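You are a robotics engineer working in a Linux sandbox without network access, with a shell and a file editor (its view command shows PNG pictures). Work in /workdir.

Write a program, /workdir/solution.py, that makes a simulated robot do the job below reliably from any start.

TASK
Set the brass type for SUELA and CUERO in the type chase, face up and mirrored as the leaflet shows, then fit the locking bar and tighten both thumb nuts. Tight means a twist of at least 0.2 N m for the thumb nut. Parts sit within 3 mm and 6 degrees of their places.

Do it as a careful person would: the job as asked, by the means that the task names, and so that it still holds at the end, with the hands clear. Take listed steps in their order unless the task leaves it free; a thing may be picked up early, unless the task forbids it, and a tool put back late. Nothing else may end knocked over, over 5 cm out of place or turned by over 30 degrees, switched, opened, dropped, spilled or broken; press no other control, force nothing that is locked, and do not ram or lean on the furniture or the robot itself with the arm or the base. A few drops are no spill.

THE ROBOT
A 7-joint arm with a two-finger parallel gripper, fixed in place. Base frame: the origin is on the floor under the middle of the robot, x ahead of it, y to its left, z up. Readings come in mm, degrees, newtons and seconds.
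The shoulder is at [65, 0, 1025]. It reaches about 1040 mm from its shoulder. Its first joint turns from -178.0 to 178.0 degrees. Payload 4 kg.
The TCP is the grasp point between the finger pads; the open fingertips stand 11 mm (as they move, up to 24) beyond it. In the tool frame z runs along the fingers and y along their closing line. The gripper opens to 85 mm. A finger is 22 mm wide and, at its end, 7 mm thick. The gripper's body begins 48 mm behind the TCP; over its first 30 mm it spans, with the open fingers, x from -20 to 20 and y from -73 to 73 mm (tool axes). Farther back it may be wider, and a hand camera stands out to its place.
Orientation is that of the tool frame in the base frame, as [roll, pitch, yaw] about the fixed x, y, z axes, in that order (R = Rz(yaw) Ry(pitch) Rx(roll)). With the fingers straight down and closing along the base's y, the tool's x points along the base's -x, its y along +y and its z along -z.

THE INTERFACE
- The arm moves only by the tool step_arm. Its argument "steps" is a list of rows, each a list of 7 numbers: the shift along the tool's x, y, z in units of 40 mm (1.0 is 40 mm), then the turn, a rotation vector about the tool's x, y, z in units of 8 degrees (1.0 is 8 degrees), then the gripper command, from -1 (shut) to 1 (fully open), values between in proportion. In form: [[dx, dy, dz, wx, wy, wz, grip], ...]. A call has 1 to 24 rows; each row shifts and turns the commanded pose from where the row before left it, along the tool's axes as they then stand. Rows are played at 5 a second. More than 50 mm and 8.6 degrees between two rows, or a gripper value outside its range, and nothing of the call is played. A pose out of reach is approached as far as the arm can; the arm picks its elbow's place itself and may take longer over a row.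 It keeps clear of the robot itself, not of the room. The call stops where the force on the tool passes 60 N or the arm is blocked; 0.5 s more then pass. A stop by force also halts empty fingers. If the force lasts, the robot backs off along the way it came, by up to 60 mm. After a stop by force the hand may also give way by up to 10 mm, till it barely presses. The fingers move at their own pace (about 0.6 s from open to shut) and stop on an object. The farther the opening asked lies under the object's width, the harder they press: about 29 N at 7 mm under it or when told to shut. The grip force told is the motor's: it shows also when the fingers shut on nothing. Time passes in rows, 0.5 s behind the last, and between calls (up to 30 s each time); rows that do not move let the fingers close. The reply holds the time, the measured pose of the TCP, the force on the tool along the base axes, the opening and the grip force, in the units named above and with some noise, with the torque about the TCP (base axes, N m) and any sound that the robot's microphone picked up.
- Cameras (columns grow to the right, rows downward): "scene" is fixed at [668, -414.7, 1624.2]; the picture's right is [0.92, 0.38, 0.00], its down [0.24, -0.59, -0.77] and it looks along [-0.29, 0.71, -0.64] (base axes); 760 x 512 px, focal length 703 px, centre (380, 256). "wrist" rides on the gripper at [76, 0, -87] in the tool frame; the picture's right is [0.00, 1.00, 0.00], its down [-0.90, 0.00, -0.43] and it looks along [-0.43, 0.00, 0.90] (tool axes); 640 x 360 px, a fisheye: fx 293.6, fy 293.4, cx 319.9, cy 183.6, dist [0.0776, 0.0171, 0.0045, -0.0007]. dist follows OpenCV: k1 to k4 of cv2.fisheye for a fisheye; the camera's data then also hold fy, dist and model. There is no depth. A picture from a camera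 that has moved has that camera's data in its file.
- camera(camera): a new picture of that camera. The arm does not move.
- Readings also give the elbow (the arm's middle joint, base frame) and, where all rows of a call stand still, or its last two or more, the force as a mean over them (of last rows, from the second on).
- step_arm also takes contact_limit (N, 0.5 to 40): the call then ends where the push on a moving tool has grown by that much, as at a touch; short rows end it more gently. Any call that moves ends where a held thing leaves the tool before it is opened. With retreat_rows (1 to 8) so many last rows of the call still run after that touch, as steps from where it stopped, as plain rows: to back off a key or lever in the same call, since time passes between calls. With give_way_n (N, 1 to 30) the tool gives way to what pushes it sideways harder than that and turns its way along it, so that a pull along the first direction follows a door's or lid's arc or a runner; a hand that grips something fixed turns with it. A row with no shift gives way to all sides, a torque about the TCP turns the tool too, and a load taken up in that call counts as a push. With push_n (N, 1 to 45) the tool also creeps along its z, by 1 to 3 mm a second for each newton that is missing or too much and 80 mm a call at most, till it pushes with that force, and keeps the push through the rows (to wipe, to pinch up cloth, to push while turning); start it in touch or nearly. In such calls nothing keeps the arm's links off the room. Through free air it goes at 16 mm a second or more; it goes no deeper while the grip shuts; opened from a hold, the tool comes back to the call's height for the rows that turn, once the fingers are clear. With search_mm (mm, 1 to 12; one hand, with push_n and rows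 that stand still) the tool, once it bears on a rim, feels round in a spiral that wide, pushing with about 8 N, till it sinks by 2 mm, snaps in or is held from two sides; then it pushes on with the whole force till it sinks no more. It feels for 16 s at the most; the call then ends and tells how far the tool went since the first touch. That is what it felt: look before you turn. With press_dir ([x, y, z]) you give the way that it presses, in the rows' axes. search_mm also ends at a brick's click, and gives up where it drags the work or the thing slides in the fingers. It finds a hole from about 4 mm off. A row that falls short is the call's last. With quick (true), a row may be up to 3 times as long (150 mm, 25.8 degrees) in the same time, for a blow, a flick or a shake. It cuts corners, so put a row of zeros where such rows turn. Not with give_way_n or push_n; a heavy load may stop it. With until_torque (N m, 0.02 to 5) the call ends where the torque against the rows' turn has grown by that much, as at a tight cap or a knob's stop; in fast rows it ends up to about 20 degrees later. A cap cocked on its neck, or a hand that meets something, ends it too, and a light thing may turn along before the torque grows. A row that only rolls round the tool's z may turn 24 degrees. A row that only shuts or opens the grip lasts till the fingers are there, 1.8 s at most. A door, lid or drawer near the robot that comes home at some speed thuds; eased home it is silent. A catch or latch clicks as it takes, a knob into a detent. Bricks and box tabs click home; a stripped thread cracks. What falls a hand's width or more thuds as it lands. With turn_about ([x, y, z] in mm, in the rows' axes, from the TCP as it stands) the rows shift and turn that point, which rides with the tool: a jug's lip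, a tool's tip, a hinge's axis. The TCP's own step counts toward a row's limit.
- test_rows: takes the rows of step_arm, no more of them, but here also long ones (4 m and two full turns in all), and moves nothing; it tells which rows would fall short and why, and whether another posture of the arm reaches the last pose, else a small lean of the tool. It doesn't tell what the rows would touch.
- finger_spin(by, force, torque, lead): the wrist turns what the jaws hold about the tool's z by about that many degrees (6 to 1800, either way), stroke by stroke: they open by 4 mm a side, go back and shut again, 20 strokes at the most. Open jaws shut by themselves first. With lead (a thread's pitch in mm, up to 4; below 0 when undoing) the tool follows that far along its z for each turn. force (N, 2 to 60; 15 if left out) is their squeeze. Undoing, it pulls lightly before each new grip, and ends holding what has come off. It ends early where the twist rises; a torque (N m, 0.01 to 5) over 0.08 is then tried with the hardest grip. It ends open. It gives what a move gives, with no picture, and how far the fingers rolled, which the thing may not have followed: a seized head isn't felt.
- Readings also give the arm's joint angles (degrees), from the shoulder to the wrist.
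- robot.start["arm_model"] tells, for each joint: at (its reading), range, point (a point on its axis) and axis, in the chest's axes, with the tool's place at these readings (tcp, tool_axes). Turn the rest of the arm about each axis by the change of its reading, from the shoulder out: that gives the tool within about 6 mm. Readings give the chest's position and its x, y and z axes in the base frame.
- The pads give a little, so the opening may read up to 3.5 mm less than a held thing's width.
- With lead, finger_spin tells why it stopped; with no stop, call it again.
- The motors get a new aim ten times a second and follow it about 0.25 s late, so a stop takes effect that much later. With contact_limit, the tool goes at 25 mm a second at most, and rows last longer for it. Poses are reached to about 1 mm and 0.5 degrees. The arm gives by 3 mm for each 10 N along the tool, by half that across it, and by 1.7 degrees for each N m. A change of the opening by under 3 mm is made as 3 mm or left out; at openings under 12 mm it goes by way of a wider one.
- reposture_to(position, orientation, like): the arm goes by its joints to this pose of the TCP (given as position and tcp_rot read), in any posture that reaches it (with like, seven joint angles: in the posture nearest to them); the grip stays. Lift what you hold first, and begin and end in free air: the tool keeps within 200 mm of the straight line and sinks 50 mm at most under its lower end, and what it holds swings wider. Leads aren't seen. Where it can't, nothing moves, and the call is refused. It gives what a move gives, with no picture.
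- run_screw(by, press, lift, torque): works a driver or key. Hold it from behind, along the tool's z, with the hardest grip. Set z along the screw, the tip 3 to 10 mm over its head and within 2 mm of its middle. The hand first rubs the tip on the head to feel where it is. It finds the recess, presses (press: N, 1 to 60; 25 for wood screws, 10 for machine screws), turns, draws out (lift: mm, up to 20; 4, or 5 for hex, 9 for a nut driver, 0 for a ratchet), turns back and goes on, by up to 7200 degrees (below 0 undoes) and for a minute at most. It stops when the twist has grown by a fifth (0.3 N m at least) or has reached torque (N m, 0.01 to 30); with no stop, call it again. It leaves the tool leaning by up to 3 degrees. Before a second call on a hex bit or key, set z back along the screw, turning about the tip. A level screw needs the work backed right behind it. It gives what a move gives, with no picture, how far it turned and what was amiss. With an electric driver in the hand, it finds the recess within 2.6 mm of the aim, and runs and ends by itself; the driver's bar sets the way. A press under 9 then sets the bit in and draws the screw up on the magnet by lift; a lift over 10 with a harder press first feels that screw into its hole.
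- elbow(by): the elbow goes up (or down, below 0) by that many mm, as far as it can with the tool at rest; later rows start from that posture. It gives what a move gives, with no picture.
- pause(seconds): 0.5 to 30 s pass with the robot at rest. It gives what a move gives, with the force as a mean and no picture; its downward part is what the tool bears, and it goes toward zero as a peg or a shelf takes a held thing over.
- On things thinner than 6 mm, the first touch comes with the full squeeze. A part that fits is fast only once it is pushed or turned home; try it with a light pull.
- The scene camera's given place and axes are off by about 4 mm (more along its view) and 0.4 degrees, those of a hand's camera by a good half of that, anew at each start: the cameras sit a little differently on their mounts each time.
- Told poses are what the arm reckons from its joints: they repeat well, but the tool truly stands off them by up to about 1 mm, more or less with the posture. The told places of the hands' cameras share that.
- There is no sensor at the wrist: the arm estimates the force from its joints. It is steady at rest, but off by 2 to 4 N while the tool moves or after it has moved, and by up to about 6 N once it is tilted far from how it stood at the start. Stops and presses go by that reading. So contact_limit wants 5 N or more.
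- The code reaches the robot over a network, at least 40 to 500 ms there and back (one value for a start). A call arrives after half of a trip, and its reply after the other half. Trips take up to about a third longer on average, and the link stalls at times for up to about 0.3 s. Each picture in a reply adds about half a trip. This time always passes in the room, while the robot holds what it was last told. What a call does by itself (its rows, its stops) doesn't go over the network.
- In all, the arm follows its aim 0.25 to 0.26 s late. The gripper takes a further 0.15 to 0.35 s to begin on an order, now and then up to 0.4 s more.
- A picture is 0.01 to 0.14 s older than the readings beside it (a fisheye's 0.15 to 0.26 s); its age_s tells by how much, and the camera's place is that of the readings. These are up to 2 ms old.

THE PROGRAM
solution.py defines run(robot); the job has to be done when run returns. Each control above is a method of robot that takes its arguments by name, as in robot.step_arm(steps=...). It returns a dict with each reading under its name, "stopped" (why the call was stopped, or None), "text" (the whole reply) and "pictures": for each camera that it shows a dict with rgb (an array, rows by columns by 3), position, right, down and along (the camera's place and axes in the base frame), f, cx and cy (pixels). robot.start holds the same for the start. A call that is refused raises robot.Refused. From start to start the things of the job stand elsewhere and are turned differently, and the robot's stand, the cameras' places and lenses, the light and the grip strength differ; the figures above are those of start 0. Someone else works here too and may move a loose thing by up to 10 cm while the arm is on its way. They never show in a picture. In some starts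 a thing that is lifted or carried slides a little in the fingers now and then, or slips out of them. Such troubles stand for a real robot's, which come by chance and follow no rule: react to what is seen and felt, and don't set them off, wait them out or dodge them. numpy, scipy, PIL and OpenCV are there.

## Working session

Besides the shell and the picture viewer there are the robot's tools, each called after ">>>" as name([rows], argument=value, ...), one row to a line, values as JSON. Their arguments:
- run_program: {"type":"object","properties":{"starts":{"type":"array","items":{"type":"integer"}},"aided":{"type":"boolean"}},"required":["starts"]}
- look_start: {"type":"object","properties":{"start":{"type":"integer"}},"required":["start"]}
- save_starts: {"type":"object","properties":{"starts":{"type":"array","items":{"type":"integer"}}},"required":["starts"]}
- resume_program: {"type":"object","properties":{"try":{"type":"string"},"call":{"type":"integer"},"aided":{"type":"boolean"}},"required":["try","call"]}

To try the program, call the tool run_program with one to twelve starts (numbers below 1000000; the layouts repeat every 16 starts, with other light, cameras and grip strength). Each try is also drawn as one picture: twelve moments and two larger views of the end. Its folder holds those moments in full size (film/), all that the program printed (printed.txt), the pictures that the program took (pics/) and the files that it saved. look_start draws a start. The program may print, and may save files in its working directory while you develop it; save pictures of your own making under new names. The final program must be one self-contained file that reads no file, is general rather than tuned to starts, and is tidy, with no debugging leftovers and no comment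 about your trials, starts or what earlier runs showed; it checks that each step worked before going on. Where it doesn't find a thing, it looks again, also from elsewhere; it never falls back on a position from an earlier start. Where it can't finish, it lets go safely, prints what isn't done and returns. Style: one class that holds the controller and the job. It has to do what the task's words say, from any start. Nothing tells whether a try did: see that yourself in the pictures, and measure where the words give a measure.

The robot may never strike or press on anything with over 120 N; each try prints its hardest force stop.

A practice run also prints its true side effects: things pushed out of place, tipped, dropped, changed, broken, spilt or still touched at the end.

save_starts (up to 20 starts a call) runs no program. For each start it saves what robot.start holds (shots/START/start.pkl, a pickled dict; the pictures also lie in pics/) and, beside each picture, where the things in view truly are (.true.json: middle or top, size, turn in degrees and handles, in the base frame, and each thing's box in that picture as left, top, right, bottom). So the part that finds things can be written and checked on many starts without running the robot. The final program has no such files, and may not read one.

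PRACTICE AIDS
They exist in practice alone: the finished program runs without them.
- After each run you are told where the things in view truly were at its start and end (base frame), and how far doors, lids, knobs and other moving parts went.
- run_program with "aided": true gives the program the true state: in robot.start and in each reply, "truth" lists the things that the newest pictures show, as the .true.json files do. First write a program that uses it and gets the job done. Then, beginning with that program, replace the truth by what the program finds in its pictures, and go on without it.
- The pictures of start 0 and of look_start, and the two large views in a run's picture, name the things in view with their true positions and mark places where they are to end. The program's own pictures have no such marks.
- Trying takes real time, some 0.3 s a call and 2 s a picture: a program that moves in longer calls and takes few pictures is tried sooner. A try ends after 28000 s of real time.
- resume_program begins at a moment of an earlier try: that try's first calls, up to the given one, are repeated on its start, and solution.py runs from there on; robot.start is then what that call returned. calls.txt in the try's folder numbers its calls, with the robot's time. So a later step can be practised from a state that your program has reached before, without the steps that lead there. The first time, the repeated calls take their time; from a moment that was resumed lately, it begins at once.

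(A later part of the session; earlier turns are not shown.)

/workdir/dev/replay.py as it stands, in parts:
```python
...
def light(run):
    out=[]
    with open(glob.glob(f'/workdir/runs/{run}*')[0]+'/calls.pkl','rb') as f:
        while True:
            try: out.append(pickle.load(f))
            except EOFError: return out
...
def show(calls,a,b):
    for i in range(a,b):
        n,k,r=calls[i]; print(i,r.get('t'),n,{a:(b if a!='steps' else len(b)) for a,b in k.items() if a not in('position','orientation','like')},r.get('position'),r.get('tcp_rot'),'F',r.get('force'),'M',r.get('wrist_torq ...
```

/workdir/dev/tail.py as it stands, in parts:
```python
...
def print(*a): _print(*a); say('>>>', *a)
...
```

```bash
cd /workdir; grep -E "stroke|>>>|press_on" runs/025_start12/log.txt | cut -c1-170 | head -120
```

```text
>>> Trouble: U slipped out of the fingers
>>> Trouble: not found: U
>>> Trouble: the fingers missed L
>>> Trouble: not found: U
>>> Trouble: not found: U
>>> Trouble: not found: U
1496 t2690 press_on 0.00
1501 t2698 press_on -0.30
1536 t2750 stroke 170 False nut [449.0, 421.0, 781.0] 98.0 F [1.0, -0.9, -2.3] J [ 77.  64.  64.  79. -58.  72. -47.]
1541 t2759 stroke 170 False nut [449.0, 421.0, 781.0] -73.0 F [1.6, -3.0, -1.7] J [ 77.  64.  64.  79. -58.  72. -47.]
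1546 t2768 stroke 170 False nut [449.0, 421.0, 780.0] 120.0 F [1.7, -3.2, -0.8] J [ 77.  64.  64.  79. -58.  72. -47.]
1551 t2779 stroke 170 False nut [449.0, 421.0, 780.0] -51.0 F [0.7, -0.5, -3.0] J [ 77.  63.  63.  79. -57.  72. -47.]
1556 t2790 stroke 170 False nut [449.0, 421.0, 779.0] 139.0 F [0.2, 0.3, -1.3] J [ 77.  63.  64.  79. -57.  72. -48.]
1561 t2797 stroke 170 True nut [449.0, 421.0, 779.0] 120.0 F [0.9, 0.9, 0.4] J [ 26.  58. -42.  76.  40.  62.  33.]
1566 t2803 stroke 11 False nut [449.0, 421.0, 779.0] 109.0 F [0.0, 0.3, -1.7] J [ 26.  58. -45.  76.  42.  62.  46.]
1571 t2809 stroke 11 False nut [449.0, 421.0, 779.0] 99.0 F [-0.1, 0.4, -2.1] J [ 25.  59. -45.  76.  43.  63.  46.]
1576 t2815 stroke 11 False nut [449.0, 421.0, 779.0] 88.0 F [-1.5, 3.5, -1.0] J [ 26.  59. -45.  76.  42.  63.  46.]
1581 t2823 stroke 170 False nut [449.0, 421.0, 778.0] -82.0 F [-0.6, -2.4, -1.9] J [ 73.  59.  52.  78. -48.  66. -53.]
1586 t2833 stroke 170 False nut [449.0, 421.0, 778.0] 107.0 F [1.4, 1.1, -3.8] J [ 72.  58.  50.  78. -46.  65. -53.]
1591 t2844 stroke 170 False nut [449.0, 421.0, 778.0] -60.0 F [1.4, 1.4, -3.8] J [ 72.  58.  50.  78. -46.  65. -54.]
1596 t2855 stroke 170 False nut [449.0, 421.0, 777.0] 129.0 F [-0.3, 1.2, -1.7] J [ 72.  58.  50.  78. -46.  65. -54.]
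1601 t2864 stroke 170 False nut [449.0, 421.0, 777.0] -42.0 F [2.0, -1.5, -1.5] J [ 72.  58.  50.  79. -46.  65. -53.]
1606 t2873 stroke 170 False nut [449.0, 421.0, 776.0] 156.0 F [1.5, 0.3, -2.1] J [ 72.  58.  50.  78. -46.  65. -53.]
1611 t2882 stroke 170 False nut [449.0, 421.0, 776.0] -16.0 F [0.1, -0.7, -2.1] J [ 72.  58.  50.  78. -46.  65. -53.]
1616 t2892 stroke 170 True nut [449.0, 421.0, 775.0] -102.0 F [-1.0, -0.8, -1.8] J [52. 50. 10. 77. -9. 54. -6.]
1621 t2899 stroke 11 False nut [449.0, 421.0, 775.0] -102.0 F [-0.7, 1.4, -0.9] J [ 22.  62. -55.  76.  52.  68.  41.]
1626 t2905 stroke 11 True nut [449.0, 421.0, 775.0] -102.0 F [-0.1, 0.7, -1.1] J [ 22.  62. -55.  76.  51.  68.  43.]
1631 t2912 stroke 11 False nut [449.0, 421.0, 775.0] -102.0 F [1.1, 1.3, -1.9] J [ 22.  62. -54.  76.  51.  67.  42.]
1636 t2917 stroke 170 True nut [449.0, 421.0, 775.0] -103.0 F [0.1, 1.7, -1.8] J [ 25.  60. -48.  76.  45.  64.  43.]
1641 t2924 stroke 11 True nut [449.0, 421.0, 775.0] -103.0 F [0.4, 1.0, -1.9] J [ 24.  60. -48.  76.  45.  64.  45.]
1646 t2931 stroke 11 False nut [449.0, 421.0, 775.0] -103.0 F [0.0, 1.3, -1.4] J [ 25.  60. -47.  76.  44.  64.  45.]
1651 t2937 stroke 11 False nut [449.0, 421.0, 775.0] -103.0 F [0.1, 0.1, -1.5] J [ 25.  59. -46.  76.  44.  63.  45.]
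1656 t2942 stroke 170 True nut [449.0, 421.0, 775.0] -103.0 F [0.3, 0.4, -1.9] J [ 29.  56. -37.  76.  36.  60.  44.]
1661 t2949 stroke 11 True nut [449.0, 421.0, 775.0] -103.0 F [0.5, 0.3, -1.1] J [ 24.  60. -48.  76.  46.  64.  45.]
1666 t2955 stroke 11 False nut [449.0, 421.0, 775.0] -103.0 F [-0.3, 1.3, -1.8] J [ 25.  60. -47.  76.  45.  64.  45.]
1671 t2961 stroke 11 False nut [449.0, 421.0, 775.0] -103.0 F [-0.1, 0.1, -2.5] J [ 25.  59. -47.  76.  44.  64.  45.]
1676 t2966 stroke 170 True nut [449.0, 421.0, 775.0] -103.0 F [2.6, -1.1, -2.5] J [ 28.  57. -39.  76.  37.  60.  46.]
1681 t2973 stroke 11 False nut [449.0, 421.0, 775.0] -103.0 F [0.8, 0.8, -1.8] J [ 27.  58. -42.  76.  39.  62.  48.]
1686 t2979 stroke 11 False nut [449.0, 421.0, 775.0] -103.0 F [-0.1, 0.9, -0.5] J [ 27.  57. -41.  76.  39.  61.  48.]
1691 t2985 stroke 11 False nut [449.0, 421.0, 775.0] -103.0 F [0.3, -0.9, -1.2] J [ 27.  57. -41.  76.  39.  62.  48.]
1696 t2991 stroke 170 True nut [449.0, 421.0, 775.0] -104.0 F [-0.3, -0.1, -1.5] J [ 41.  51. -11.  76.  10.  54.  34.]
1701 t2998 stroke 11 False nut [449.0, 421.0, 775.0] -104.0 F [0.2, -0.5, -1.0] J [ 33.  54. -28.  76.  27.  57.  55.]
1706 t3004 stroke 11 False nut [449.0, 421.0, 775.0] -104.0 F [0.5, 0.1, -1.0] J [ 33.  54. -28.  76.  27.  57.  56.]
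1711 t3010 stroke 11 False nut [449.0, 421.0, 775.0] -104.0 F [0.0, 0.1, -2.1] J [ 32.  54. -28.  76.  27.  57.  56.]
1716 t3015 stroke 170 True nut [449.0, 421.0, 775.0] -104.0 F [0.3, -1.7, -1.2] J [ 36.  52. -21.  76.  21.  56.  58.]
1721 t3022 stroke 11 False nut [449.0, 421.0, 775.0] -104.0 F [-0.7, 0.8, -1.3] J [ 36.  52. -22.  76.  21.  56.  60.]
1726 t3028 stroke 11 True nut [449.0, 421.0, 775.0] -104.0 F [0.1, 0.6, -2.0] J [ 36.  52. -23.  76.  22.  56.  62.]
1731 t3035 stroke 11 False nut [449.0, 421.0, 775.0] -104.0 F [0.7, 1.0, -2.1] J [ 36.  52. -22.  76.  21.  56.  60.]
1736 t3040 stroke 170 True nut [449.0, 421.0, 775.0] -104.0 F [1.0, 1.0, -1.9] J [ 39.  51. -15.  76.  14.  54.  62.]
1741 t3046 stroke 11 False nut [449.0, 421.0, 775.0] -104.0 F [1.1, 0.7, -1.5] J [ 39.  51. -16.  76.  15.  54.  64.]
1746 t3052 stroke 11 False nut [449.0, 421.0, 775.0] -104.0 F [0.6, 1.8, -1.6] J [ 39.  51. -16.  76.  15.  55.  64.]
1751 t3059 stroke 11 False nut [449.0, 421.0, 775.0] -104.0 F [0.0, -0.9, -2.3] J [ 39.  51. -16.  76.  15.  54.  64.]
1756 t3064 stroke 170 True nut [449.0, 421.0, 775.0] -104.0 F [0.7, -0.8, -3.1] J [ 42.  50. -10.  77.   9.  54.  65.]
1761 t3070 stroke 11 False nut [449.0, 421.0, 775.0] -104.0 F [1.2, 0.3, -1.7] J [ 38.  51. -17.  76.  16.  54.  63.]
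1766 t3076 stroke 11 False nut [449.0, 421.0, 775.0] -104.0 F [-0.3, 2.4, -2.1] J [ 38.  52. -17.  76.  17.  55.  63.]
1771 t3083 stroke 11 False nut [449.0, 421.0, 775.0] -104.0 F [0.3, -0.3, -0.7] J [ 38.  51. -18.  76.  17.  54.  63.]
1776 t3088 stroke 170 True nut [449.0, 421.0, 775.0] -104.0 F [1.2, 0.7, -2.7] J [ 41.  51. -12.  76.  12.  54.  64.]
1781 t3096 stroke 11 False nut [449.0, 421.0, 775.0] -104.0 F [0.2, 0.0, -1.2] J [ 40.  51. -13.  77.  12.  54.  66.]
1786 t3102 stroke 11 False nut [449.0, 421.0, 775.0] -104.0 F [1.0, -0.3, -2.8] J [ 40.  51. -13.  77.  13.  54.  66.]
1791 t3108 stroke 11 False nut [449.0, 421.0, 775.0] -104.0 F [-0.5, 1.4, -1.2] J [ 40.  51. -14.  77.  13.  54.  66.]
1796 t3114 stroke 170 True nut [449.0, 421.0, 775.0] -104.0 F [0.6, 1.3, -1.8] J [46. 50. -3. 77.  3. 53. 40.]
1801 t3120 stroke 11 False nut [449.0, 421.0, 775.0] -104.0 F [0.3, -0.3, -2.6] J [ 31.  55. -32.  76.  30.  58.  54.]
1806 t3127 stroke 11 False nut [449.0, 421.0, 775.0] -104.0 F [0.5, 1.6, -1.5] J [ 31.  54. -32.  76.  30.  58.  54.]
1811 t3133 stroke 11 False nut [449.0, 421.0, 775.0] -104.0 F [-0.6, 0.5, -2.2] J [ 32.  54. -31.  76.  30.  58.  54.]
1816 t3139 stroke 170 True nut [449.0, 421.0, 775.0] -104.0 F [-0.6, 0.3, -1.5] J [ 36.  53. -23.  76.  22.  56.  54.]
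1821 t3146 stroke 11 False nut [449.0, 421.0, 775.0] -104.0 F [0.3, 0.0, -1.1] J [ 31.  54. -31.  76.  30.  58.  54.]
1826 t3152 stroke 11 False nut [449.0, 421.0, 775.0] -104.0 F [0.3, 0.6, -2.2] J [ 31.  54. -31.  76.  30.  58.  54.]
1831 t3158 stroke 11 False nut [449.0, 421.0, 775.0] -104.0 F [0.1, -0.6, -1.6] J [ 32.  54. -31.  76.  30.  58.  54.]
>>> Trouble: the nut does not get tight
1869 t3229 stroke 170 True nut [449.0, 421.0, 775.0] -104.0 F [1.1, -0.8, -1.3] J [ 25.  59. -46.  75.  44.  64.  36.]
1874 t3235 stroke 11 False nut [449.0, 421.0, 775.0] -104.0 F [-0.8, 1.4, -2.3] J [ 22.  63. -57.  76.  53.  69.  40.]
1879 t3240 stroke 11 False nut [449.0, 421.0, 775.0] -104.0 F [0.3, 0.7, -1.6] J [ 21.  64. -57.  76.  54.  69.  40.]
1884 t3247 stroke 11 True nut [449.0, 421.0, 775.0] -104.0 F [-0.1, 0.3, -2.0] J [ 21.  63. -56.  76.  53.  68.  40.]
1889 t3253 stroke 170 True nut [449.0, 421.0, 775.0] -104.0 F [1.2, 0.4, -2.2] J [ 34.  53. -26.  76.  25.  56.  24.]
1894 t3260 stroke 11 False nut [449.0, 421.0, 775.0] -104.0 F [-1.2, 1.1, -1.8] J [ 26.  58. -44.  76.  42.  63.  47.]
1899 t3266 stroke 11 False nut [449.0, 421.0, 775.0] -104.0 F [0.8, 0.8, -1.8] J [ 26.  58. -44.  76.  42.  62.  47.]
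1904 t3272 stroke 11 False nut [449.0, 421.0, 775.0] -104.0 F [0.3, 1.6, -1.7] J [ 26.  58. -44.  76.  42.  62.  46.]
1909 t3277 stroke 170 True nut [449.0, 421.0, 775.0] -104.0 F [-0.3, 0.3, -2.4] J [ 40.  51. -14.  77.  13.  54.  31.]
1914 t3285 stroke 11 False nut [449.0, 421.0, 775.0] -104.0 F [0.7, 0.7, -1.8] J [ 31.  54. -31.  76.  30.  57.  54.]
1919 t3291 stroke 11 False nut [449.0, 421.0, 775.0] -104.0 F [0.7, 0.3, -1.3] J [ 32.  54. -31.  76.  30.  58.  54.]
1924 t3297 stroke 11 False nut [449.0, 421.0, 775.0] -105.0 F [0.8, 1.0, -1.8] J [ 32.  54. -31.  76.  29.  58.  54.]
1929 t3302 stroke 170 True nut [449.0, 421.0, 775.0] -105.0 F [0.3, -1.5, -1.1] J [ 36.  52. -20.  76.  20.  55.  54.]
1934 t3309 stroke 11 False nut [449.0, 421.0, 775.0] -105.0 F [-0.2, 1.2, -1.5] J [ 31.  54. -32.  76.  30.  58.  54.]
1939 t3315 stroke 11 False nut [449.0, 421.0, 775.0] -105.0 F [-0.9, 1.8, -1.7] J [ 31.  54. -32.  76.  30.  58.  54.]
1944 t3322 stroke 11 False nut [449.0, 421.0, 775.0] -105.0 F [0.6, 0.5, -1.6] J [ 31.  54. -31.  76.  30.  58.  54.]
1949 t3327 stroke 170 True nut [449.0, 421.0, 775.0] -105.0 F [0.6, -0.3, -1.3] J [ 36.  52. -22.  76.  21.  56.  56.]
1954 t3333 stroke 11 False nut [449.0, 421.0, 775.0] -105.0 F [0.2, 0.7, -1.0] J [ 32.  54. -30.  76.  29.  57.  55.]
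1959 t3340 stroke 11 False nut [449.0, 421.0, 775.0] -105.0 F [0.4, -0.4, -2.3] J [ 32.  54. -30.  76.  28.  57.  55.]
1964 t3346 stroke 11 False nut [449.0, 421.0, 775.0] -105.0 F [0.6, -0.2, -2.1] J [ 32.  54. -30.  76.  28.  58.  55.]
1969 t3351 stroke 170 True nut [449.0, 421.0, 775.0] -105.0 F [-0.3, -0.6, -1.3] J [ 37.  52. -20.  76.  20.  56.  55.]
1974 t3358 stroke 11 False nut [449.0, 421.0, 775.0] -105.0 F [-0.2, -0.3, -0.4] J [ 32.  54. -30.  76.  29.  57.  54.]
1979 t3364 stroke 11 False nut [449.0, 421.0, 775.0] -105.0 F [-0.3, 0.4, -1.5] J [ 32.  54. -30.  76.  29.  57.  55.]
1984 t3371 stroke 11 False nut [449.0, 421.0, 775.0] -105.0 F [0.9, 0.4, -1.2] J [ 32.  54. -30.  76.  29.  57.  55.]
1989 t3376 stroke 170 True nut [449.0, 421.0, 775.0] -105.0 F [0.2, 1.1, -1.1] J [46. 50. -2. 77.  2. 54. 37.]
1994 t3384 stroke 11 False nut [449.0, 421.0, 775.0] -105.0 F [-0.1, 0.1, -1.0] J [ 30.  55. -33.  76.  31.  58.  53.]
1999 t3390 stroke 11 False nut [449.0, 421.0, 775.0] -105.0 F [0.3, 0.6, -1.6] J [ 31.  55. -33.  76.  31.  58.  53.]
2004 t3397 stroke 11 False nut [449.0, 421.0, 775.0] -105.0 F [0.9, 1.9, -1.4] J [ 31.  55. -32.  76.  31.  58.  53.]
2009 t3402 stroke 170 True nut [449.0, 421.0, 775.0] -105.0 F [1.0, 0.2, -1.1] J [ 35.  52. -23.  76.  22.  55.  54.]
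2014 t3408 stroke 11 False nut [449.0, 421.0, 775.0] -105.0 F [0.1, 0.7, -2.3] J [ 31.  54. -31.  76.  30.  58.  54.]
2019 t3415 stroke 11 False nut [449.0, 421.0, 775.0] -105.0 F [0.2, 0.2, -2.3] J [ 31.  54. -31.  76.  30.  57.  54.]
2024 t3421 stroke 11 False nut [449.0, 421.0, 775.0] -105.0 F [-0.3, 1.3, -1.4] J [ 32.  54. -31.  76.  30.  58.  54.]
2029 t3427 stroke 170 True nut [449.0, 421.0, 775.0] -105.0 F [1.3, 1.1, -2.0] J [45. 50. -4. 77.  3. 54. 39.]
2034 t3433 stroke 11 False nut [449.0, 421.0, 775.0] -105.0 F [0.2, 0.8, -2.2] J [ 31.  55. -33.  76.  31.  58.  53.]
2039 t3440 stroke 11 False nut [449.0, 421.0, 775.0] -105.0 F [0.3, 0.8, -1.4] J [ 31.  55. -33.  76.  31.  58.  53.]
2044 t3446 stroke 11 False nut [449.0, 421.0, 775.0] -105.0 F [0.6, 0.6, -0.8] J [ 31.  55. -32.  76.  31.  58.  53.]
2049 t3452 stroke 170 True nut [449.0, 421.0, 775.0] -105.0 F [0.6, 0.4, -1.1] J [ 35.  53. -24.  76.  24.  56.  54.]
2054 t3458 stroke 11 False nut [449.0, 421.0, 775.0] -105.0 F [0.4, 1.1, -2.2] J [ 30.  55. -33.  76.  31.  58.  54.]
2059 t3465 stroke 11 False nut [449.0, 421.0, 775.0] -105.0 F [1.0, 0.7, -1.6] J [ 31.  55. -32.  76.  31.  58.  53.]
2064 t3472 stroke 11 False nut [449.0, 421.0, 775.0] -105.0 F [1.4, 0.2, -1.7] J [ 31.  54. -32.  76.  31.  58.  53.]
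2069 t3477 stroke 170 True nut [449.0, 421.0, 775.0] -105.0 F [-0.5, -0.5, -1.4] J [ 37.  52. -19.  76.  19.  55.  51.]
2074 t3484 stroke 11 False nut [449.0, 421.0, 775.0] -105.0 F [1.6, 0.2, -1.3] J [ 31.  55. -32.  76.  31.  58.  53.]
2079 t3491 stroke 11 False nut [449.0, 421.0, 775.0] -105.0 F [0.2, 1.3, -1.4] J [ 31.  55. -32.  76.  31.  58.  53.]
2084 t3497 stroke 11 False nut [449.0, 421.0, 775.0] -105.0 F [1.3, 0.4, -2.3] J [ 31.  54. -32.  76.  30.  58.  54.]
2089 t3503 stroke 170 True nut [449.0, 421.0, 775.0] -105.0 F [0.4, 0.4, -2.9] J [44. 50. -5. 77.  5. 53. 37.]
2094 t3510 stroke 11 False nut [449.0, 421.0, 775.0] -105.0 F [0.0, -1.0, -1.6] J [ 30.  55. -34.  76.  33.  59.  52.]
2099 t3516 stroke 11 False nut [449.0, 421.0, 775.0] -105.0 F [1.6, 0.6, -2.1] J [ 30.  55. -34.  76.  32.  59.  52.]
2104 t3522 stroke 11 False nut [449.0, 421.0, 775.0] -105.0 F [1.7, -1.0, -1.9] J [ 30.  55. -34.  76.  32.  59.  52.]
2109 t3528 stroke 170 True nut [449.0, 421.0, 775.0] -105.0 F [0.4, 0.1, -1.5] J [ 35.  53. -24.  76.  23.  56.  52.]
2114 t3534 stroke 11 False nut [449.0, 421.0, 775.0] -105.0 F [0.0, 0.6, -2.6] J [ 30.  55. -34.  76.  33.  59.  52.]
2119 t3540 stroke 11 False nut [449.0, 421.0, 775.0] -105.0 F [0.6, 0.4, -2.1] J [ 30.  55. -34.  76.  33.  59.  52.]
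```

```bash
cd /workdir; cat > /tmp/a.py <<'E'
import sys; sys.path.insert(0,'dev')
from replay import *
c=light('025_start12')
show(c,1611,1660)
print(c[1626][2]['text'])
print(c[1631][2]['text'])
E
python /tmp/a.py | cut -c1-260
```

```text
1611 2882.5 step_arm {'steps': 8, 'until_torque': 0.23} [448.7, 420.7, 797.5] [-179.9, -0.1, -37.5] F [0.1, -0.7, -2.1] M [0.04, -0.21, -0.09] 25.5 25.9 
1612 2883.7 step_arm {'steps': 1} [448.4, 421.4, 797.7] [-180.0, -0.2, -37.5] F [-0.1, 0.9, -1.7] M [0.19, -0.14, -0.1] 37.7 0.0 
1613 2886.8 step_arm {'steps': 8} [448.7, 421.1, 797.6] [-179.9, 0.0, 132.9] F [0.2, 1.2, -1.2] M [-0.08, -0.07, -0.06] 37.7 0.1 
1614 2887.6 step_arm {'steps': 1} [448.5, 421.0, 798.0] [-179.9, 0.1, 132.7] F [0.2, 1.1, -0.8] M [-0.04, -0.04, -0.1] 37.7 0.0 
1615 2888.8 step_arm {'steps': 1} [448.6, 421.1, 798.1] [180.0, 0.1, 132.7] F [0.4, 1.4, -0.8] M [-0.04, -0.08, -0.07] 26.1 25.5 
1616 2891.6 step_arm {'steps': 8, 'until_torque': 0.23} [448.1, 420.8, 797.9] [-179.9, 0.4, 34.3] F [-1.0, -0.8, -1.8] M [0.19, -0.29, -0.09] 25.2 25.8 stopped in row 6: the torque grew by the amount asked; the commanded p
1617 2892.9 step_arm {'steps': 1} [448.2, 420.9, 798.0] [-179.9, 0.3, 34.4] F [-1.0, 0.2, -2.0] M [0.28, -0.29, 0.04] 38.3 0.0 
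1618 2894.8 step_arm {'steps': 5} [449.3, 420.7, 798.1] [-179.8, -0.3, 132.9] F [1.6, 0.6, -2.2] M [0.22, 0.16, 0.0] 38.3 0.1 
1619 2895.7 step_arm {'steps': 1} [449.1, 420.8, 798.2] [-179.8, -0.3, 132.7] F [1.6, 0.5, -2.2] M [0.24, 0.15, 0.01] 38.3 0.0 
1620 2896.9 step_arm {'steps': 1} [448.3, 421.3, 798.4] [179.7, -0.2, 132.7] F [-0.1, 0.9, -2.4] M [0.25, 0.06, -0.06] 26.1 26.2 
1621 2898.7 step_arm {'steps': 6, 'until_torque': 0.23} [448.7, 421.0, 798.3] [179.9, 0.1, 121.9] F [-0.7, 1.4, -0.9] M [0.1, -0.21, 0.12] 25.2 26.4 
1622 2899.9 step_arm {'steps': 1} [448.7, 421.0, 798.3] [179.9, 0.1, 121.9] F [-0.8, 1.2, -0.9] M [0.1, -0.24, -0.08] 38.3 0.2 
1623 2900.8 step_arm {'steps': 1} [449.1, 420.9, 798.1] [179.8, 0.0, 132.4] F [-0.2, -0.1, -2.1] M [0.2, -0.25, -0.16] 38.3 0.1 
1624 2901.6 step_arm {'steps': 1} [448.8, 421.2, 798.0] [179.9, 0.0, 132.8] F [-0.7, -0.5, -1.9] M [0.27, -0.26, -0.19] 38.3 0.0 
1625 2903.2 step_arm {'steps': 1} [448.6, 421.1, 797.9] [-179.6, -0.2, 132.7] F [-0.5, -0.4, -1.9] M [0.24, -0.15, -0.08] 26.1 26.1 
1626 2905.1 step_arm {'steps': 6, 'until_torque': 0.23} [448.7, 421.4, 798.2] [-179.9, -0.1, 123.7] F [-0.1, 0.7, -1.1] M [0.19, -0.11, -0.11] 25.2 25.5 stopped in row 6: the torque grew by the amount asked; the commanded p
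1627 2906.3 step_arm {'steps': 1} [448.7, 421.4, 798.2] [-179.9, -0.1, 124.2] F [0.2, 0.9, -0.6] M [0.16, -0.12, -0.07] 38.3 0.0 
1628 2907.1 step_arm {'steps': 1} [448.8, 420.8, 798.2] [180.0, -0.1, 132.8] F [0.2, 0.9, -2.1] M [0.11, -0.12, -0.08] 38.3 0.1 
1629 2908.0 step_arm {'steps': 1} [448.7, 421.3, 798.2] [-179.9, -0.1, 132.7] F [0.0, 1.1, -1.7] M [0.07, -0.16, -0.09] 38.3 0.1 
1630 2909.2 step_arm {'steps': 1} [448.8, 421.3, 798.2] [-179.9, -0.1, 132.7] F [0.6, 1.1, -0.7] M [-0.04, -0.04, -0.09] 26.1 25.9 
1631 2911.8 step_arm {'steps': 6, 'until_torque': 0.23} [448.7, 421.3, 798.2] [-179.9, -0.2, 122.3] F [1.1, 1.3, -1.9] M [0.04, -0.02, 0.14] 25.2 26.0 
1632 2913.1 step_arm {'steps': 1} [448.8, 421.3, 798.3] [-179.9, -0.2, 121.8] F [1.0, 1.2, -1.9] M [0.03, 0.02, -0.03] 38.3 0.0 
1633 2913.9 step_arm {'steps': 1} [448.8, 421.3, 798.3] [-180.0, -0.2, 132.5] F [0.1, 1.4, -1.6] M [-0.01, -0.03, -0.08] 38.3 0.1 
1634 2914.8 step_arm {'steps': 1} [449.0, 421.2, 798.4] [-179.8, 0.2, 132.8] F [0.9, 0.6, -1.8] M [0.15, 0.1, -0.1] 38.3 0.2 
1635 2916.2 step_arm {'steps': 1} [448.8, 421.3, 798.2] [-179.8, 0.2, 132.7] F [-0.2, -0.5, -0.1] M [0.2, 0.08, -0.02] 26.1 25.4 
1636 2917.3 step_arm {'steps': 8, 'until_torque': 0.23} [448.9, 421.0, 797.8] [-179.9, 0.2, 120.4] F [0.1, 1.7, -1.8] M [-0.01, -0.06, -0.07] 25.2 25.7 stopped in row 2: the torque grew by the amount asked; the commanded p
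1637 2918.5 step_arm {'steps': 1} [448.9, 421.0, 797.8] [-179.9, 0.2, 120.4] F [0.4, 1.6, -1.8] M [-0.07, 0.0, -0.02] 38.3 0.1 
1638 2919.4 step_arm {'steps': 1} [448.8, 421.5, 798.5] [180.0, 0.2, 133.0] F [1.1, 0.0, -2.0] M [0.32, 0.1, -0.03] 38.3 0.1 
1639 2920.2 step_arm {'steps': 1} [448.9, 421.5, 798.2] [180.0, 0.2, 132.8] F [0.9, 0.0, -2.0] M [0.29, 0.07, -0.01] 38.3 0.2 
1640 2921.6 step_arm {'steps': 1} [448.8, 421.3, 798.3] [-179.8, 0.0, 132.7] F [1.1, 0.0, -1.6] M [0.26, 0.05, 0.0] 26.1 25.8 
1641 2923.7 step_arm {'steps': 6, 'until_torque': 0.23} [448.9, 421.2, 798.3] [-179.8, -0.1, 122.3] F [0.4, 1.0, -1.9] M [0.25, -0.16, 0.02] 25.2 25.7 stopped in row 6: the torque grew by the amount asked; the commanded p
1642 2925.1 step_arm {'steps': 1} [448.9, 421.2, 798.3] [-179.8, -0.1, 122.6] F [0.3, 0.7, -2.1] M [0.2, -0.12, 0.06] 38.3 0.0 
1643 2925.9 step_arm {'steps': 1} [448.5, 421.7, 799.2] [-179.9, -0.1, 133.0] F [-0.7, 0.9, -2.0] M [0.16, -0.15, -0.21] 38.3 0.0 
1644 2926.8 step_arm {'steps': 1} [448.6, 421.6, 798.9] [-179.8, -0.1, 132.9] F [-0.7, 0.8, -1.9] M [0.16, -0.15, -0.2] 38.3 0.1 
1645 2928.0 step_arm {'steps': 1} [448.5, 421.5, 798.1] [-179.9, -0.1, 132.5] F [0.4, 0.5, -1.2] M [0.26, -0.02, -0.11] 26.1 25.7 
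1646 2930.6 step_arm {'steps': 6, 'until_torque': 0.23} [448.9, 421.0, 798.0] [-179.8, -0.1, 121.8] F [0.0, 1.3, -1.4] M [0.0, 0.01, 0.04] 25.2 25.6 
1647 2931.9 step_arm {'steps': 1} [449.0, 421.0, 798.1] [-179.8, -0.1, 121.8] F [-0.2, 1.3, -1.5] M [-0.01, 0.01, -0.09] 38.3 0.0 
1648 2932.7 step_arm {'steps': 1} [448.7, 421.7, 798.8] [-179.9, -0.2, 132.7] F [0.0, 0.8, -1.2] M [0.12, 0.0, 0.03] 38.3 0.0 
1649 2933.5 step_arm {'steps': 1} [448.6, 421.6, 798.5] [-179.9, -0.2, 132.6] F [0.0, 0.8, -1.2] M [0.11, 0.02, 0.04] 38.3 0.0 
1650 2934.8 step_arm {'steps': 1} [448.5, 421.2, 798.4] [179.7, 0.0, 132.6] F [0.8, 2.7, -1.2] M [0.06, 0.18, 0.0] 26.1 25.7 
1651 2936.6 step_arm {'steps': 6, 'until_torque': 0.23} [448.9, 421.0, 798.2] [179.9, 0.0, 121.9] F [0.1, 0.1, -1.5] M [0.23, -0.01, 0.14] 25.2 25.9 
1652 2937.8 step_arm {'steps': 1} [449.0, 421.0, 798.3] [179.9, -0.1, 121.3] F [0.4, 0.5, -1.4] M [0.23, 0.04, -0.02] 38.3 0.1 
1653 2938.6 step_arm {'steps': 1} [448.3, 421.3, 798.9] [179.9, -0.1, 132.9] F [0.5, 0.8, -1.3] M [0.14, 0.08, -0.15] 38.3 0.1 
1654 2939.5 step_arm {'steps': 1} [448.5, 421.1, 798.7] [179.9, 0.0, 132.7] F [0.4, 1.0, -1.2] M [0.1, 0.08, -0.13] 38.3 0.1 
1655 2940.7 step_arm {'steps': 1} [448.8, 421.1, 798.9] [-179.8, 0.4, 132.7] F [1.9, 1.9, -1.0] M [0.08, 0.06, -0.16] 26.1 25.4 
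1656 2941.8 step_arm {'steps': 8, 'until_torque': 0.23} [448.5, 421.6, 797.7] [180.0, 0.4, 115.9] F [0.3, 0.4, -1.9] M [0.08, -0.39, -0.04] 25.5 25.7 stopped in row 2: the torque grew by the amount asked; the commanded p
1657 2943.0 step_arm {'steps': 1} [448.4, 421.7, 797.7] [-179.9, 0.3, 115.9] F [-1.1, 0.6, -2.0] M [0.1, -0.4, 0.01] 37.7 0.0 
1658 2943.9 step_arm {'steps': 1} [447.6, 422.2, 798.0] [-179.7, 0.3, 133.1] F [-0.2, 0.6, -2.3] M [0.18, -0.19, -0.07] 37.7 0.1 
1659 2944.7 step_arm {'steps': 1} [449.0, 421.5, 799.1] [-179.9, -0.2, 132.4] F [-0.4, 0.5, -1.7] M [0.09, -0.16, -0.18] 37.7 0.1 
t: 2905.1
position: [448.7, 421.4, 798.2]
tcp_rot: [-179.9, -0.1, 123.7]
force: [-0.1, 0.7, -1.1]
wrist_torque: [0.19, -0.11, -0.11]
opening: 25.2
finger_force: 25.5
joint angles: [22.1, 62.5, -54.6, 75.6, 51.4, 67.5, 43.0]
elbow: [407.0, 132.1, 1223.9]
joints allow a turn about the tool's z of: [290.0, -140.0]
chest position: [-0.1, 0.0, 1024.8]
chest axes: [[1.0, 0.0, 0.0], [0.0, 1.0, 0.0], [0.0, 0.0, 1.0]]
stopped in row 6: the torque grew by the amount asked; the commanded pose is now the measured one
t: 2911.8
position: [448.7, 421.3, 798.2]
tcp_rot: [-179.9, -0.2, 122.3]
force: [1.1, 1.3, -1.9]
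wrist_torque: [0.04, -0.02, 0.14]
opening: 25.2
finger_force: 26.0
joint angles: [22.3, 62.2, -53.8, 75.6, 50.6, 67.0, 42.0]
elbow: [405.0, 133.2, 1226.0]
joints allow a turn about the tool's z of: [290.0, -140.0]
chest position: [-0.1, 0.0, 1024.8]
chest axes: [[1.0, 0.0, 0.0], [0.0, 1.0, 0.0], [0.0, 0.0, 1.0]]
```

```bash
cd /workdir; for r in 025_start1 025_start3; do grep -E "stroke|>>>|press_on" runs/$r/log.txt | cut -c1-130 | awk '{print $1,$3,$4,$5,$9,$10}' | tr '\n' ';'; echo; done; grep -h finger_spin runs/021_start8/log.txt runs/020_start0/log.txt runs/021_start12/log.txt | cut -c1-330 | head -30
```

```text
>>> L slipped out  ;>>> the bar does its studs;>>> bar slipped out  ;553 press_on 0.20   ;558 press_on 0.20   ;593 stroke 170 False 781.0] -25.0;598 stroke 170 False 781.0] 162.0;603 stroke 170 False 780.0] -9.0;608 stroke 170 False 780.0] -179.0;613 stroke 170 False 779.0] 9.0;618 stroke 170 False 779.0] -162.0;623 stroke 170 False 778.0] 28.0;628 stroke 170 False 778.0] -143.0;633 stroke 170 False 777.0] 45.0;638 stroke 170 False 777.0] -125.0;643 stroke 170 False 776.0] 66.0;648 stroke 170 False 776.0] -106.0;653 stroke 170 True 775.0] 134.0;658 stroke 11 True 775.0] 132.0;663 stroke 11 False 775.0] 132.0;668 stroke 11 True 775.0] 131.0;675 press_on 0.20   ;712 stroke 170 False 781.0] 179.0;717 stroke 170 False 781.0] 8.0;722 stroke 170 False 780.0] -160.0;727 stroke 170 False 780.0] 30.0;732 stroke 170 False 779.0] -141.0;737 stroke 170 False 779.0] 50.0;742 stroke 170 False 778.0] -120.0;747 stroke 170 False 778.0] 70.0;752 stroke 170 False 777.0] -100.0;757 stroke 170 False 777.0] 89.0;762 stroke 170 False 776.0] -82.0;767 stroke 170 False 776.0] 110.0;772 stroke 170 True 775.0] -31.0;777 stroke 11 True 775.0] -31.0;782 stroke 11 False 775.0] -31.0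;787 stroke 11 True 775.0] -31.0;794 press_on 0.20   ;>>> job is done.  ;
355 press_on 0.20   ;360 press_on 0.10   ;395 stroke 170 False 781.0] 170.0;400 stroke 170 True 781.0] 93.0;405 stroke 11 False 781.0] 83.0;410 stroke 11 False 781.0] 72.0;415 stroke 11 False 781.0] 61.0;420 stroke 170 False 780.0] -105.0;425 stroke 170 True 780.0] -130.0;430 stroke 11 False 780.0] -141.0;435 stroke 11 False 780.0] -151.0;440 stroke 11 False 780.0] -162.0;445 stroke 170 False 780.0] 25.0;450 stroke 170 False 779.0] -145.0;455 stroke 170 False 779.0] 49.0;460 stroke 170 False 778.0] -123.0;465 stroke 170 False 778.0] 67.0;470 stroke 170 False 777.0] -100.0;475 stroke 170 True 777.0] -114.0;480 stroke 11 True 777.0] -120.0;485 stroke 11 False 777.0] -131.0;490 stroke 11 False 777.0] -142.0;495 stroke 170 False 777.0] 50.0;500 stroke 170 False 776.0] -121.0;505 stroke 170 True 776.0] -146.0;510 stroke 11 True 776.0] -151.0;515 stroke 11 False 776.0] -161.0;520 stroke 11 False 776.0] -172.0;525 stroke 170 True 776.0] 88.0;530 stroke 11 False 776.0] 77.0;535 stroke 11 False 776.0] 66.0;540 stroke 11 False 776.0] 55.0;545 stroke 170 False 775.0] -36.0;550 stroke 170 True 775.0] -36.0;555 stroke 11 True 775.0] -36.0;560 stroke 11 True 775.0] -36.0;565 stroke 11 False 775.0] -36.0;574 press_on -0.10   ;609 stroke 170 False 781.0] -172.0;614 stroke 170 True 781.0] 93.0;619 stroke 11 False 781.0] 82.0;624 stroke 11 False 781.0] 71.0;629 stroke 11 True 781.0] 64.0;634 stroke 170 False 780.0] -109.0;639 stroke 170 False 780.0] 80.0;644 stroke 170 True 780.0] 25.0;649 stroke 11 False 780.0] 15.0;654 stroke 11 True 780.0] 11.0;659 stroke 11 False 779.0] 0.0;664 stroke 170 True 779.0] -99.0;669 stroke 11 False 779.0] -110.0;674 stroke 11 False 779.0] -121.0;679 stroke 11 False 779.0] -132.0;684 stroke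 170 False 779.0] 60.0;689 stroke 170 False 778.0] -111.0;694 stroke 170 True 778.0] 101.0;699 stroke 11 False 778.0] 91.0;704 stroke 11 True 778.0] 88.0;709 stroke 11 False 778.0] 77.0;714 stroke 170 False 777.0] -90.0;719 stroke 170 False 777.0] 99.0;724 stroke 170 True 777.0] 11.0;729 stroke 11 False 776.0] 0.0;734 stroke 11 False 776.0] -11.0;739 stroke 11 False 776.0] -21.0;744 stroke 170 False 776.0] 168.0;749 stroke 170 False 775.0] 2.0;754 stroke 170 True 775.0] -15.0;759 stroke 11 True 775.0] -14.0;764 stroke 11 False 775.0] -14.0;769 stroke 11 True 775.0] -14.0;776 press_on 0.20   ;>>> job is done.  ;
   !844 finger_spin [615.0, 229.6, 795.0] 38.0 fingers rolled: 980.0 | strokes: 6
   !847 finger_spin [615.3, 229.7, 796.3] 38.5 fingers rolled: 890.0 | strokes: 6
   !850 finger_spin [614.7, 230.1, 797.1] 38.5 fingers rolled: 296.0 | strokes: 4 | stopped: the twist at the wrist rose to the torque asked for
   !853 finger_spin [614.8, 229.9, 798.4] 38.5 fingers rolled: 2.0 | strokes: 2 | stopped: the twist at the wrist rose to the torque asked for
   !893 finger_spin [614.7, 389.6, 796.4] 38.5 fingers rolled: 770.0 | strokes: 5
   !896 finger_spin [615.1, 389.9, 796.5] 38.7 fingers rolled: 890.0 | strokes: 6
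   !899 finger_spin [615.2, 389.8, 796.9] 39.3 fingers rolled: 502.0 | strokes: 5 | stopped: the twist at the wrist rose to the torque asked for
   !902 finger_spin [615.4, 389.3, 798.0] 38.5 fingers rolled: 2.0 | strokes: 2 | stopped: the twist at the wrist rose to the torque asked for
   !411 finger_spin [449.6, 491.8, 796.6] 37.9 fingers rolled: 800.0 | strokes: 5
   !414 finger_spin [449.5, 491.7, 796.4] 38.4 fingers rolled: 900.0 | strokes: 6
   !417 finger_spin [449.5, 491.7, 797.7] 38.4 fingers rolled: 476.0 | strokes: 5 | stopped: the twist at the wrist rose to the torque asked for
   !420 finger_spin [449.9, 491.7, 799.1] 38.8 fingers rolled: 189.0 | strokes: 7 | stopped: the twist at the wrist rose to the torque asked for
   !458 finger_spin [335.3, 604.4, 796.8] 38.8 fingers rolled: 780.0 | strokes: 5
   !461 finger_spin [335.8, 604.4, 795.8] 38.8 fingers rolled: 900.0 | strokes: 6
   !464 finger_spin [335.6, 604.9, 797.2] 39.6 fingers rolled: 502.0 | strokes: 5 | stopped: the twist at the wrist rose to the torque asked for
   !467 finger_spin [335.9, 604.8, 798.9] 38.4 fingers rolled: 58.0 | strokes: 4 | stopped: the twist at the wrist rose to the torque asked for
   !449 finger_spin [448.7, 421.0, 796.7] 38.0 fingers rolled: 820.0 | strokes: 6
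   !452 finger_spin [448.8, 420.7, 795.9] 38.3 fingers rolled: 900.0 | strokes: 6
   !455 finger_spin [448.7, 420.7, 797.3] 38.3 fingers rolled: 667.0 | strokes: 8
   !458 finger_spin [448.4, 420.6, 798.2] 38.9 fingers rolled: 381.0 | strokes: 7
   !461 finger_spin [450.2, 421.9, 801.5] 0.0 fingers rolled: 0.0 | strokes: 0 | stopped: the grip shut on nothing
```

```bash
cd /workdir; for r in 022 023 024; do echo == $r; sed -n '/^def run(robot)/,$p' runs/${r}_start12/solution.py | tail -32; cat runs/${r}_start12/log.txt | cut -c1-200 | tail -45; done 2>&1 | head -220
```

```text
== 022
def run(robot):
    def nut(r): return min((x for x in r['truth'] if 'nut' in x['name']), key=lambda x: np.linalg.norm(np.subtract(x['centre'], r['position'])))
    def go(rows, tag, **k):
        r = robot.step_arm(steps=rows, **k); t = nut(r)
        if tag: print(tag, 'yaw', r['tcp_rot'][2], 'Mz', r['wrist_torque'][2], 'F', r['force'], 'nut', t['yaw'], t['centre'][2], 'J', np.round(r['joint angles'])[[2, 6]], r['finger_force'], (r['stopped'] or '')[:60])
        return r
    o = 36 / 42.5 - 1
    go([[0, 0, -.9, 0, 0, 0, o]], '')
    r = robot.reposture_to(position=[448.6, 420.7, 832], orientation=[180, 0, 47.6 + 110], like=[47, 30, 0, 90, 0, 60, 110])
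    go([[0, 0, (832 - 798.5) / 40, 0, 0, 0, o]], 'down')
    for stroke in range(6):
        go([[0, 0, 0, 0, 0, 0, -1]], '')
        r = go([[0, 0, 0, 0, 0, 3, -1]] * 9, 'fast', until_torque=.1)
        if r['stopped']: break
        go([[0, 0, 0, 0, 0, 0, o]] + [[0, 0, 0, 0, 0, -3, o]] * 9, 'back')
    go([[0, 0, 0, 0, 0, 0, o]] + [[0, 0, 0, 0, 0, -3, o]] * 3, 'back')
    for k in range(4): go([[0, 0, 0, 0, 0, .25, o]] * 2, 'free')
    go([[0, 0, 0, 0, 0, 0, -1]], 'grip')
    for k in range(14): go([[0, 0, 0, 0, 0, .25, -1]] * 2, 'slow')
    go([[0, 0, 0, 0, 0, 0, o]], 'open')
    for k in range(3): go([[0, 0, 0, 0, 0, .25, o]] * 2, 'free')
cat: runs/022_start12/log.txt: No such file or directory
== 023
def run(robot):
    def nut(r): return min((x for x in r['truth'] if 'nut' in x['name']), key=lambda x: np.linalg.norm(np.subtract(x['centre'], r['position'])))
    def go(rows, tag, **k):
        r = robot.step_arm(steps=rows, **k); t = nut(r)
        if tag: print(tag, 'yaw', r['tcp_rot'][2], 'Mz', r['wrist_torque'][2], 'nut', t['yaw'], t['centre'][2], (r['stopped'] or '')[:60])
        return r
    o = 36 / 42.5 - 1
    go([[0, 0, -.9, 0, 0, 0, o]], '')
    r = robot.reposture_to(position=[448.6, 420.7, 832], orientation=[180, 0, 47.6 + 110], like=[47, 30, 0, 90, 0, 60, 110])
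    go([[0, 0, (832 - 798.5) / 40, 0, 0, 0, o]], 'down')
    for stroke in range(2):
        go([[0, 0, 0, 0, 0, 0, -1]], '')
        r = go([[0, 0, 0, 0, 0, 3, -1]] * 9, 'fast')
        go([[0, 0, 0, 0, 0, 0, o]] + [[0, 0, 0, 0, 0, -3, o]] * 9, 'back')
    def series(tag, g, n, step=.25):
        rs = [go([[0, 0, 0, 0, 0, step, g]], '') for k in range(n)]
        m = [r['wrist_torque'][2] for r in rs]
        print(tag, 'mean %.3f sd %.3f' % (np.mean(m), np.std(m)), m, [int(nut(r)['yaw']) for r in rs])
    series('free', o, 16)
    go([[0, 0, 0, 0, 0, 0, -1]], 'grip')
    series('to seat', -1, 24)
    series('slip', -1, 16)
    series('rest', -1, 8, 0)
    go([[0, 0, 0, 0, 0, 0, o]], 'open')
    series('rest open', o, 8, 0)
    series('free', o, 16)
    for dz in (1.5, -3):
        go([[0, 0, dz / 40, 0, 0, 0, o]] + [[0, 0, 0, 0, 0, -3, o]] * 3, '')
        series('free', o, 10)
        go([[0, 0, 0, 0, 0, 0, -1]], 'grip')
        series('slip dz %s' % dz, -1, 16)
        go([[0, 0, 0, 0, 0, 0, o]], '')
cat: runs/023_start12/log.txt: No such file or directory
== 024
def run(robot):
    def nut(r): return min((x for x in r['truth'] if 'nut' in x['name']), key=lambda x: np.linalg.norm(np.subtract(x['centre'], r['position'])))
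    def go(rows, **k): return robot.step_arm(steps=rows, **k)
    o = 36 / 42.5 - 1
    go([[0, 0, -.9, 0, 0, 0, o]])
    r = robot.reposture_to(position=[448.6, 420.7, 832], orientation=[180, 0, 47.6 + 110], like=[47, 30, 0, 90, 0, 60, 110])
    go([[0, 0, (832 - 798.5) / 40, 0, 0, 0, o]])
    for n in (9, 9, 3):
        go([[0, 0, 0, 0, 0, 0, -1]] + [[0, 0, 0, 0, 0, 3, -1]] * n)
        r = go([[0, 0, 0, 0, 0, 0, o]] + [[0, 0, 0, 0, 0, -3, o]] * n)
        print(nut(r)['yaw'])
    from scipy.spatial.transform import Rotation
    def home(r):
        R = Rotation.from_euler('xyz', r['tcp_rot'], degrees=True); G = Rotation.from_euler('xyz', [180, 0, 90], degrees=True)
        d = R.inv().apply(np.array([448.6, 420.7, 798.5]) - r['position']) / 40; w = (R.inv() * G).as_rotvec(degrees=True) / 8
        n = int(np.ceil(np.linalg.norm(w))) or 1
        return go([[0, 0, 0, 0, 0, 0, o]] + [[0, 0, 0, *(w / n), o]] * n + [[*((G.inv() * R).apply(d)), 0, 0, 0, o]])
    for speed, n in ((.25, 4), (1, 3)):
      for g, taus in ((o, (.1, .15, .2)), (-1, (.15, .2, .25, .3, .35, .45))):
        for tau in taus:
            hits = []
            for k in range(6):
                r = home(r)
                if g < o: go([[0, 0, 0, 0, 0, 0, -1]])
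                r = go([[0, 0, 0, 0, 0, speed, g]] * n, until_torque=tau); hits.append(int(bool(r['stopped'])))
            print(speed, 'grip' if g < o else 'free', tau, hits, nut(r)['yaw'], r['finger_force'])
cat: runs/024_start12/log.txt: No such file or directory
```

```bash
cd /workdir; for r in 022 023 024; do echo == $r; cut -c1-260 runs/${r}_start12/printed.txt; done
```

```text
== 022
down yaw 157.4 Mz -0.09 F [0.1, -0.1, -1.7] nut -10.0 777.0 J [  3. 112.] 0.1 
fast yaw 30.3 Mz -0.03 F [0.6, -0.6, -1.4] nut -136.0 776.0 J [38.  8.] 26.0 stopped in row 6: the torque grew by the amount asked; the c
back yaw 102.5 Mz 0.01 F [0.3, 0.6, -0.7] nut -136.0 776.0 J [-12.  47.] 0.0 
free yaw 98.5 Mz -0.12 F [0.0, -1.0, -2.1] nut -136.0 776.0 J [-11.  44.] 0.1 
free yaw 94.5 Mz -0.01 F [0.7, 0.3, 0.4] nut -136.0 776.0 J [-10.  40.] 0.0 
free yaw 90.4 Mz -0.08 F [0.2, 0.1, -0.6] nut -136.0 776.0 J [-9. 37.] 0.1 
free yaw 86.4 Mz -0.16 F [1.3, 1.7, -1.3] nut -136.0 776.0 J [-8. 34.] 0.0 
grip yaw 86.4 Mz -0.16 F [1.3, 2.2, -1.3] nut -136.0 776.0 J [-8. 34.] 25.5 
slow yaw 82.7 Mz -0.08 F [0.6, -0.3, -0.8] nut -140.0 776.0 J [-7. 31.] 26.1 
slow yaw 78.6 Mz 0.01 F [-0.1, 0.5, -0.9] nut -144.0 776.0 J [-6. 27.] 25.5 
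slow yaw 74.7 Mz 0.05 F [1.5, 0.4, -1.3] nut -148.0 776.0 J [-5. 24.] 25.9 
slow yaw 70.3 Mz -0.09 F [0.7, 0.0, -1.3] nut -152.0 776.0 J [-4. 20.] 25.9 
slow yaw 66.4 Mz -0.12 F [0.9, -0.2, -0.2] nut -156.0 776.0 J [-3. 17.] 25.9 
slow yaw 62.6 Mz -0.1 F [0.6, 0.5, -1.5] nut -160.0 776.0 J [-2. 14.] 25.2 
slow yaw 58.7 Mz 0.04 F [0.8, -0.8, 0.2] nut -164.0 776.0 J [-1. 11.] 26.0 
slow yaw 54.2 Mz 0.01 F [1.6, 0.2, 0.1] nut -168.0 776.0 J [-0.  7.] 25.6 
slow yaw 50.6 Mz -0.07 F [0.2, -0.4, -1.0] nut -172.0 776.0 J [1. 4.] 25.7 
slow yaw 46.6 Mz -0.06 F [-0.2, -0.3, -1.4] nut -176.0 776.0 J [2. 1.] 25.4 
slow yaw 42.6 Mz 0.01 F [0.8, 0.2, -2.4] nut 180.0 776.0 J [ 3. -3.] 25.6 
slow yaw 38.5 Mz 0.0 F [0.4, 0.3, -0.7] nut 176.0 776.0 J [ 4. -6.] 25.8 
slow yaw 34.4 Mz -0.02 F [0.3, 0.9, -0.5] nut 172.0 776.0 J [ 5. -9.] 26.0 
slow yaw 30.5 Mz -0.01 F [0.4, -0.4, -0.7] nut 168.0 776.0 J [  6. -12.] 25.9 
open yaw 30.5 Mz -0.02 F [0.9, -0.5, -0.9] nut 168.0 776.0 J [  6. -12.] 0.0 
free yaw 26.4 Mz 0.06 F [-0.5, -0.2, -1.2] nut 168.0 776.0 J [  7. -16.] 0.0 
free yaw 22.6 Mz -0.03 F [1.1, -0.4, -1.4] nut 168.0 776.0 J [  8. -19.] 0.0 
free yaw 18.3 Mz -0.01 F [1.0, -0.2, -1.6] nut 168.0 776.0 J [  9. -23.] 0.0 
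== 023
down yaw 157.4 Mz -0.09 nut -10.0 777.0 
fast yaw -58.5 Mz -0.01 nut 136.0 776.0 
back yaw 157.5 Mz -0.18 nut 136.0 776.0 
fast yaw -58.5 Mz 0.09 nut -74.0 776.0 
back yaw 157.8 Mz -0.05 nut -74.0 776.0 
free mean 0.022 sd 0.026 [0.0, 0.0, -0.02, -0.01, 0.04, 0.07, 0.0, 0.02, 0.03, 0.02, 0.04, 0.04, 0.06, 0.05, 0.03, -0.01] [-74, -74, -74, -74, -74, -74, -74, -74, -74, -74, -74, -74, -74, -74, -74, -74]
grip yaw 125.5 Mz 0.03 nut -74.0 776.0 
to seat mean 0.078 sd 0.093 [-0.02, 0.04, 0.04, 0.04, -0.01, -0.03, -0.03, -0.02, -0.04, -0.03, -0.01, 0.05, 0.02, 0.11, 0.13, 0.23, 0.16, 0.25, 0.16, 0.16, 0.17, 0.24, 0.15, 0.11] [-75, -77, -78, -80, -82, -84, -86, -87, -89, -90, -92, -93, -95, -96, -98, -99
slip mean 0.079 sd 0.066 [0.04, 0.08, 0.09, 0.02, 0.0, 0.0, 0.02, 0.07, 0.13, 0.13, 0.21, 0.2, 0.16, 0.04, 0.02, 0.05] [-104, -104, -104, -104, -104, -104, -104, -104, -104, -104, -104, -104, -104, -104, -105, -105]
rest mean -0.059 sd 0.072 [-0.09, -0.08, 0.06, 0.01, -0.03, -0.04, -0.19, -0.11] [-105, -105, -105, -105, -105, -105, -105, -105]
open yaw 45.7 Mz -0.13 nut -105.0 775.0 
rest open mean -0.130 sd 0.010 [-0.13, -0.13, -0.13, -0.12, -0.12, -0.15, -0.14, -0.12] [-105, -105, -105, -105, -105, -105, -105, -105]
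free mean -0.040 sd 0.066 [-0.12, -0.13, -0.09, -0.11, -0.09, -0.1, -0.07, -0.08, -0.06, 0.03, 0.02, 0.03, 0.04, 0.08, 0.02, -0.01] [-105, -105, -105, -105, -105, -105, -105, -105, -105, -105, -105, -105, -105, -105, -105, -105]
free mean -0.152 sd 0.062 [-0.22, -0.23, -0.23, -0.13, -0.12, -0.16, -0.18, -0.06, -0.05, -0.14] [-105, -105, -105, -105, -105, -105, -105, -105, -105, -105]
grip yaw 65.6 Mz -0.29 nut -105.0 775.0 
slip dz 1.5 mean 0.043 sd 0.131 [-0.14, -0.1, 0.08, 0.17, 0.28, 0.12, 0.15, 0.09, 0.1, 0.1, 0.11, 0.07, 0.06, -0.02, -0.22, -0.16] [-105, -105, -105, -105, -105, -105, -105, -105, -105, -105, -105, -105, -105, -105, -105, -105]
free mean -0.067 sd 0.042 [-0.05, -0.01, -0.07, -0.06, -0.06, 0.01, -0.13, -0.12, -0.1, -0.08] [-105, -105, -105, -105, -105, -105, -105, -105, -105, -105]
grip yaw 85.7 Mz -0.02 nut -105.0 775.0 
slip dz -3 mean -0.003 sd 0.106 [0.17, 0.07, 0.04, 0.05, -0.03, -0.02, -0.07, -0.06, -0.05, -0.08, -0.18, -0.19, -0.01, 0.02, 0.07, 0.22] [-105, -106, -106, -106, -106, -106, -106, -106, -106, -106, -106, -106, -106, -106, -106, -106]
== 024
136.0
-74.0
-105.0
0.25 free 0.1 [0, 0, 0, 0, 0, 0] -105.0 0.0
0.25 free 0.15 [0, 0, 0, 0, 0, 0] -105.0 0.0
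0.25 free 0.2 [0, 0, 0, 0, 0, 0] -105.0 0.1
0.25 grip 0.15 [1, 1, 1, 1, 1, 1] -105.0 25.7
0.25 grip 0.2 [1, 1, 1, 1, 1, 1] -105.0 25.8
0.25 grip 0.25 [1, 1, 0, 1, 1, 0] -106.0 25.9
0.25 grip 0.3 [0, 1, 0, 1, 1, 1] -108.0 25.9
0.25 grip 0.35 [0, 0, 0, 0, 0, 0] -109.0 26.0
0.25 grip 0.45 [0, 0, 0, 0, 0, 0] -110.0 25.4
1 free 0.1 [0, 0, 0, 0, 0, 0] -110.0 0.1
1 free 0.15 [1, 1, 0, 0, 0, 0] -110.0 0.1
1 free 0.2 [0, 0, 0, 0, 0, 0] -110.0 0.0
1 grip 0.15 [1, 1, 1, 1, 1, 1] -110.0 25.4
1 grip 0.2 [1, 1, 1, 1, 1, 1] -110.0 25.9
1 grip 0.25 [1, 1, 1, 1, 1, 0] -111.0 25.9
1 grip 0.3 [0, 1, 0, 1, 1, 0] -111.0 25.8
1 grip 0.35 [0, 1, 0, 0, 0, 0] -111.0 26.0
1 grip 0.45 [0, 0, 0, 0, 0, 0] -112.0 25.7
```

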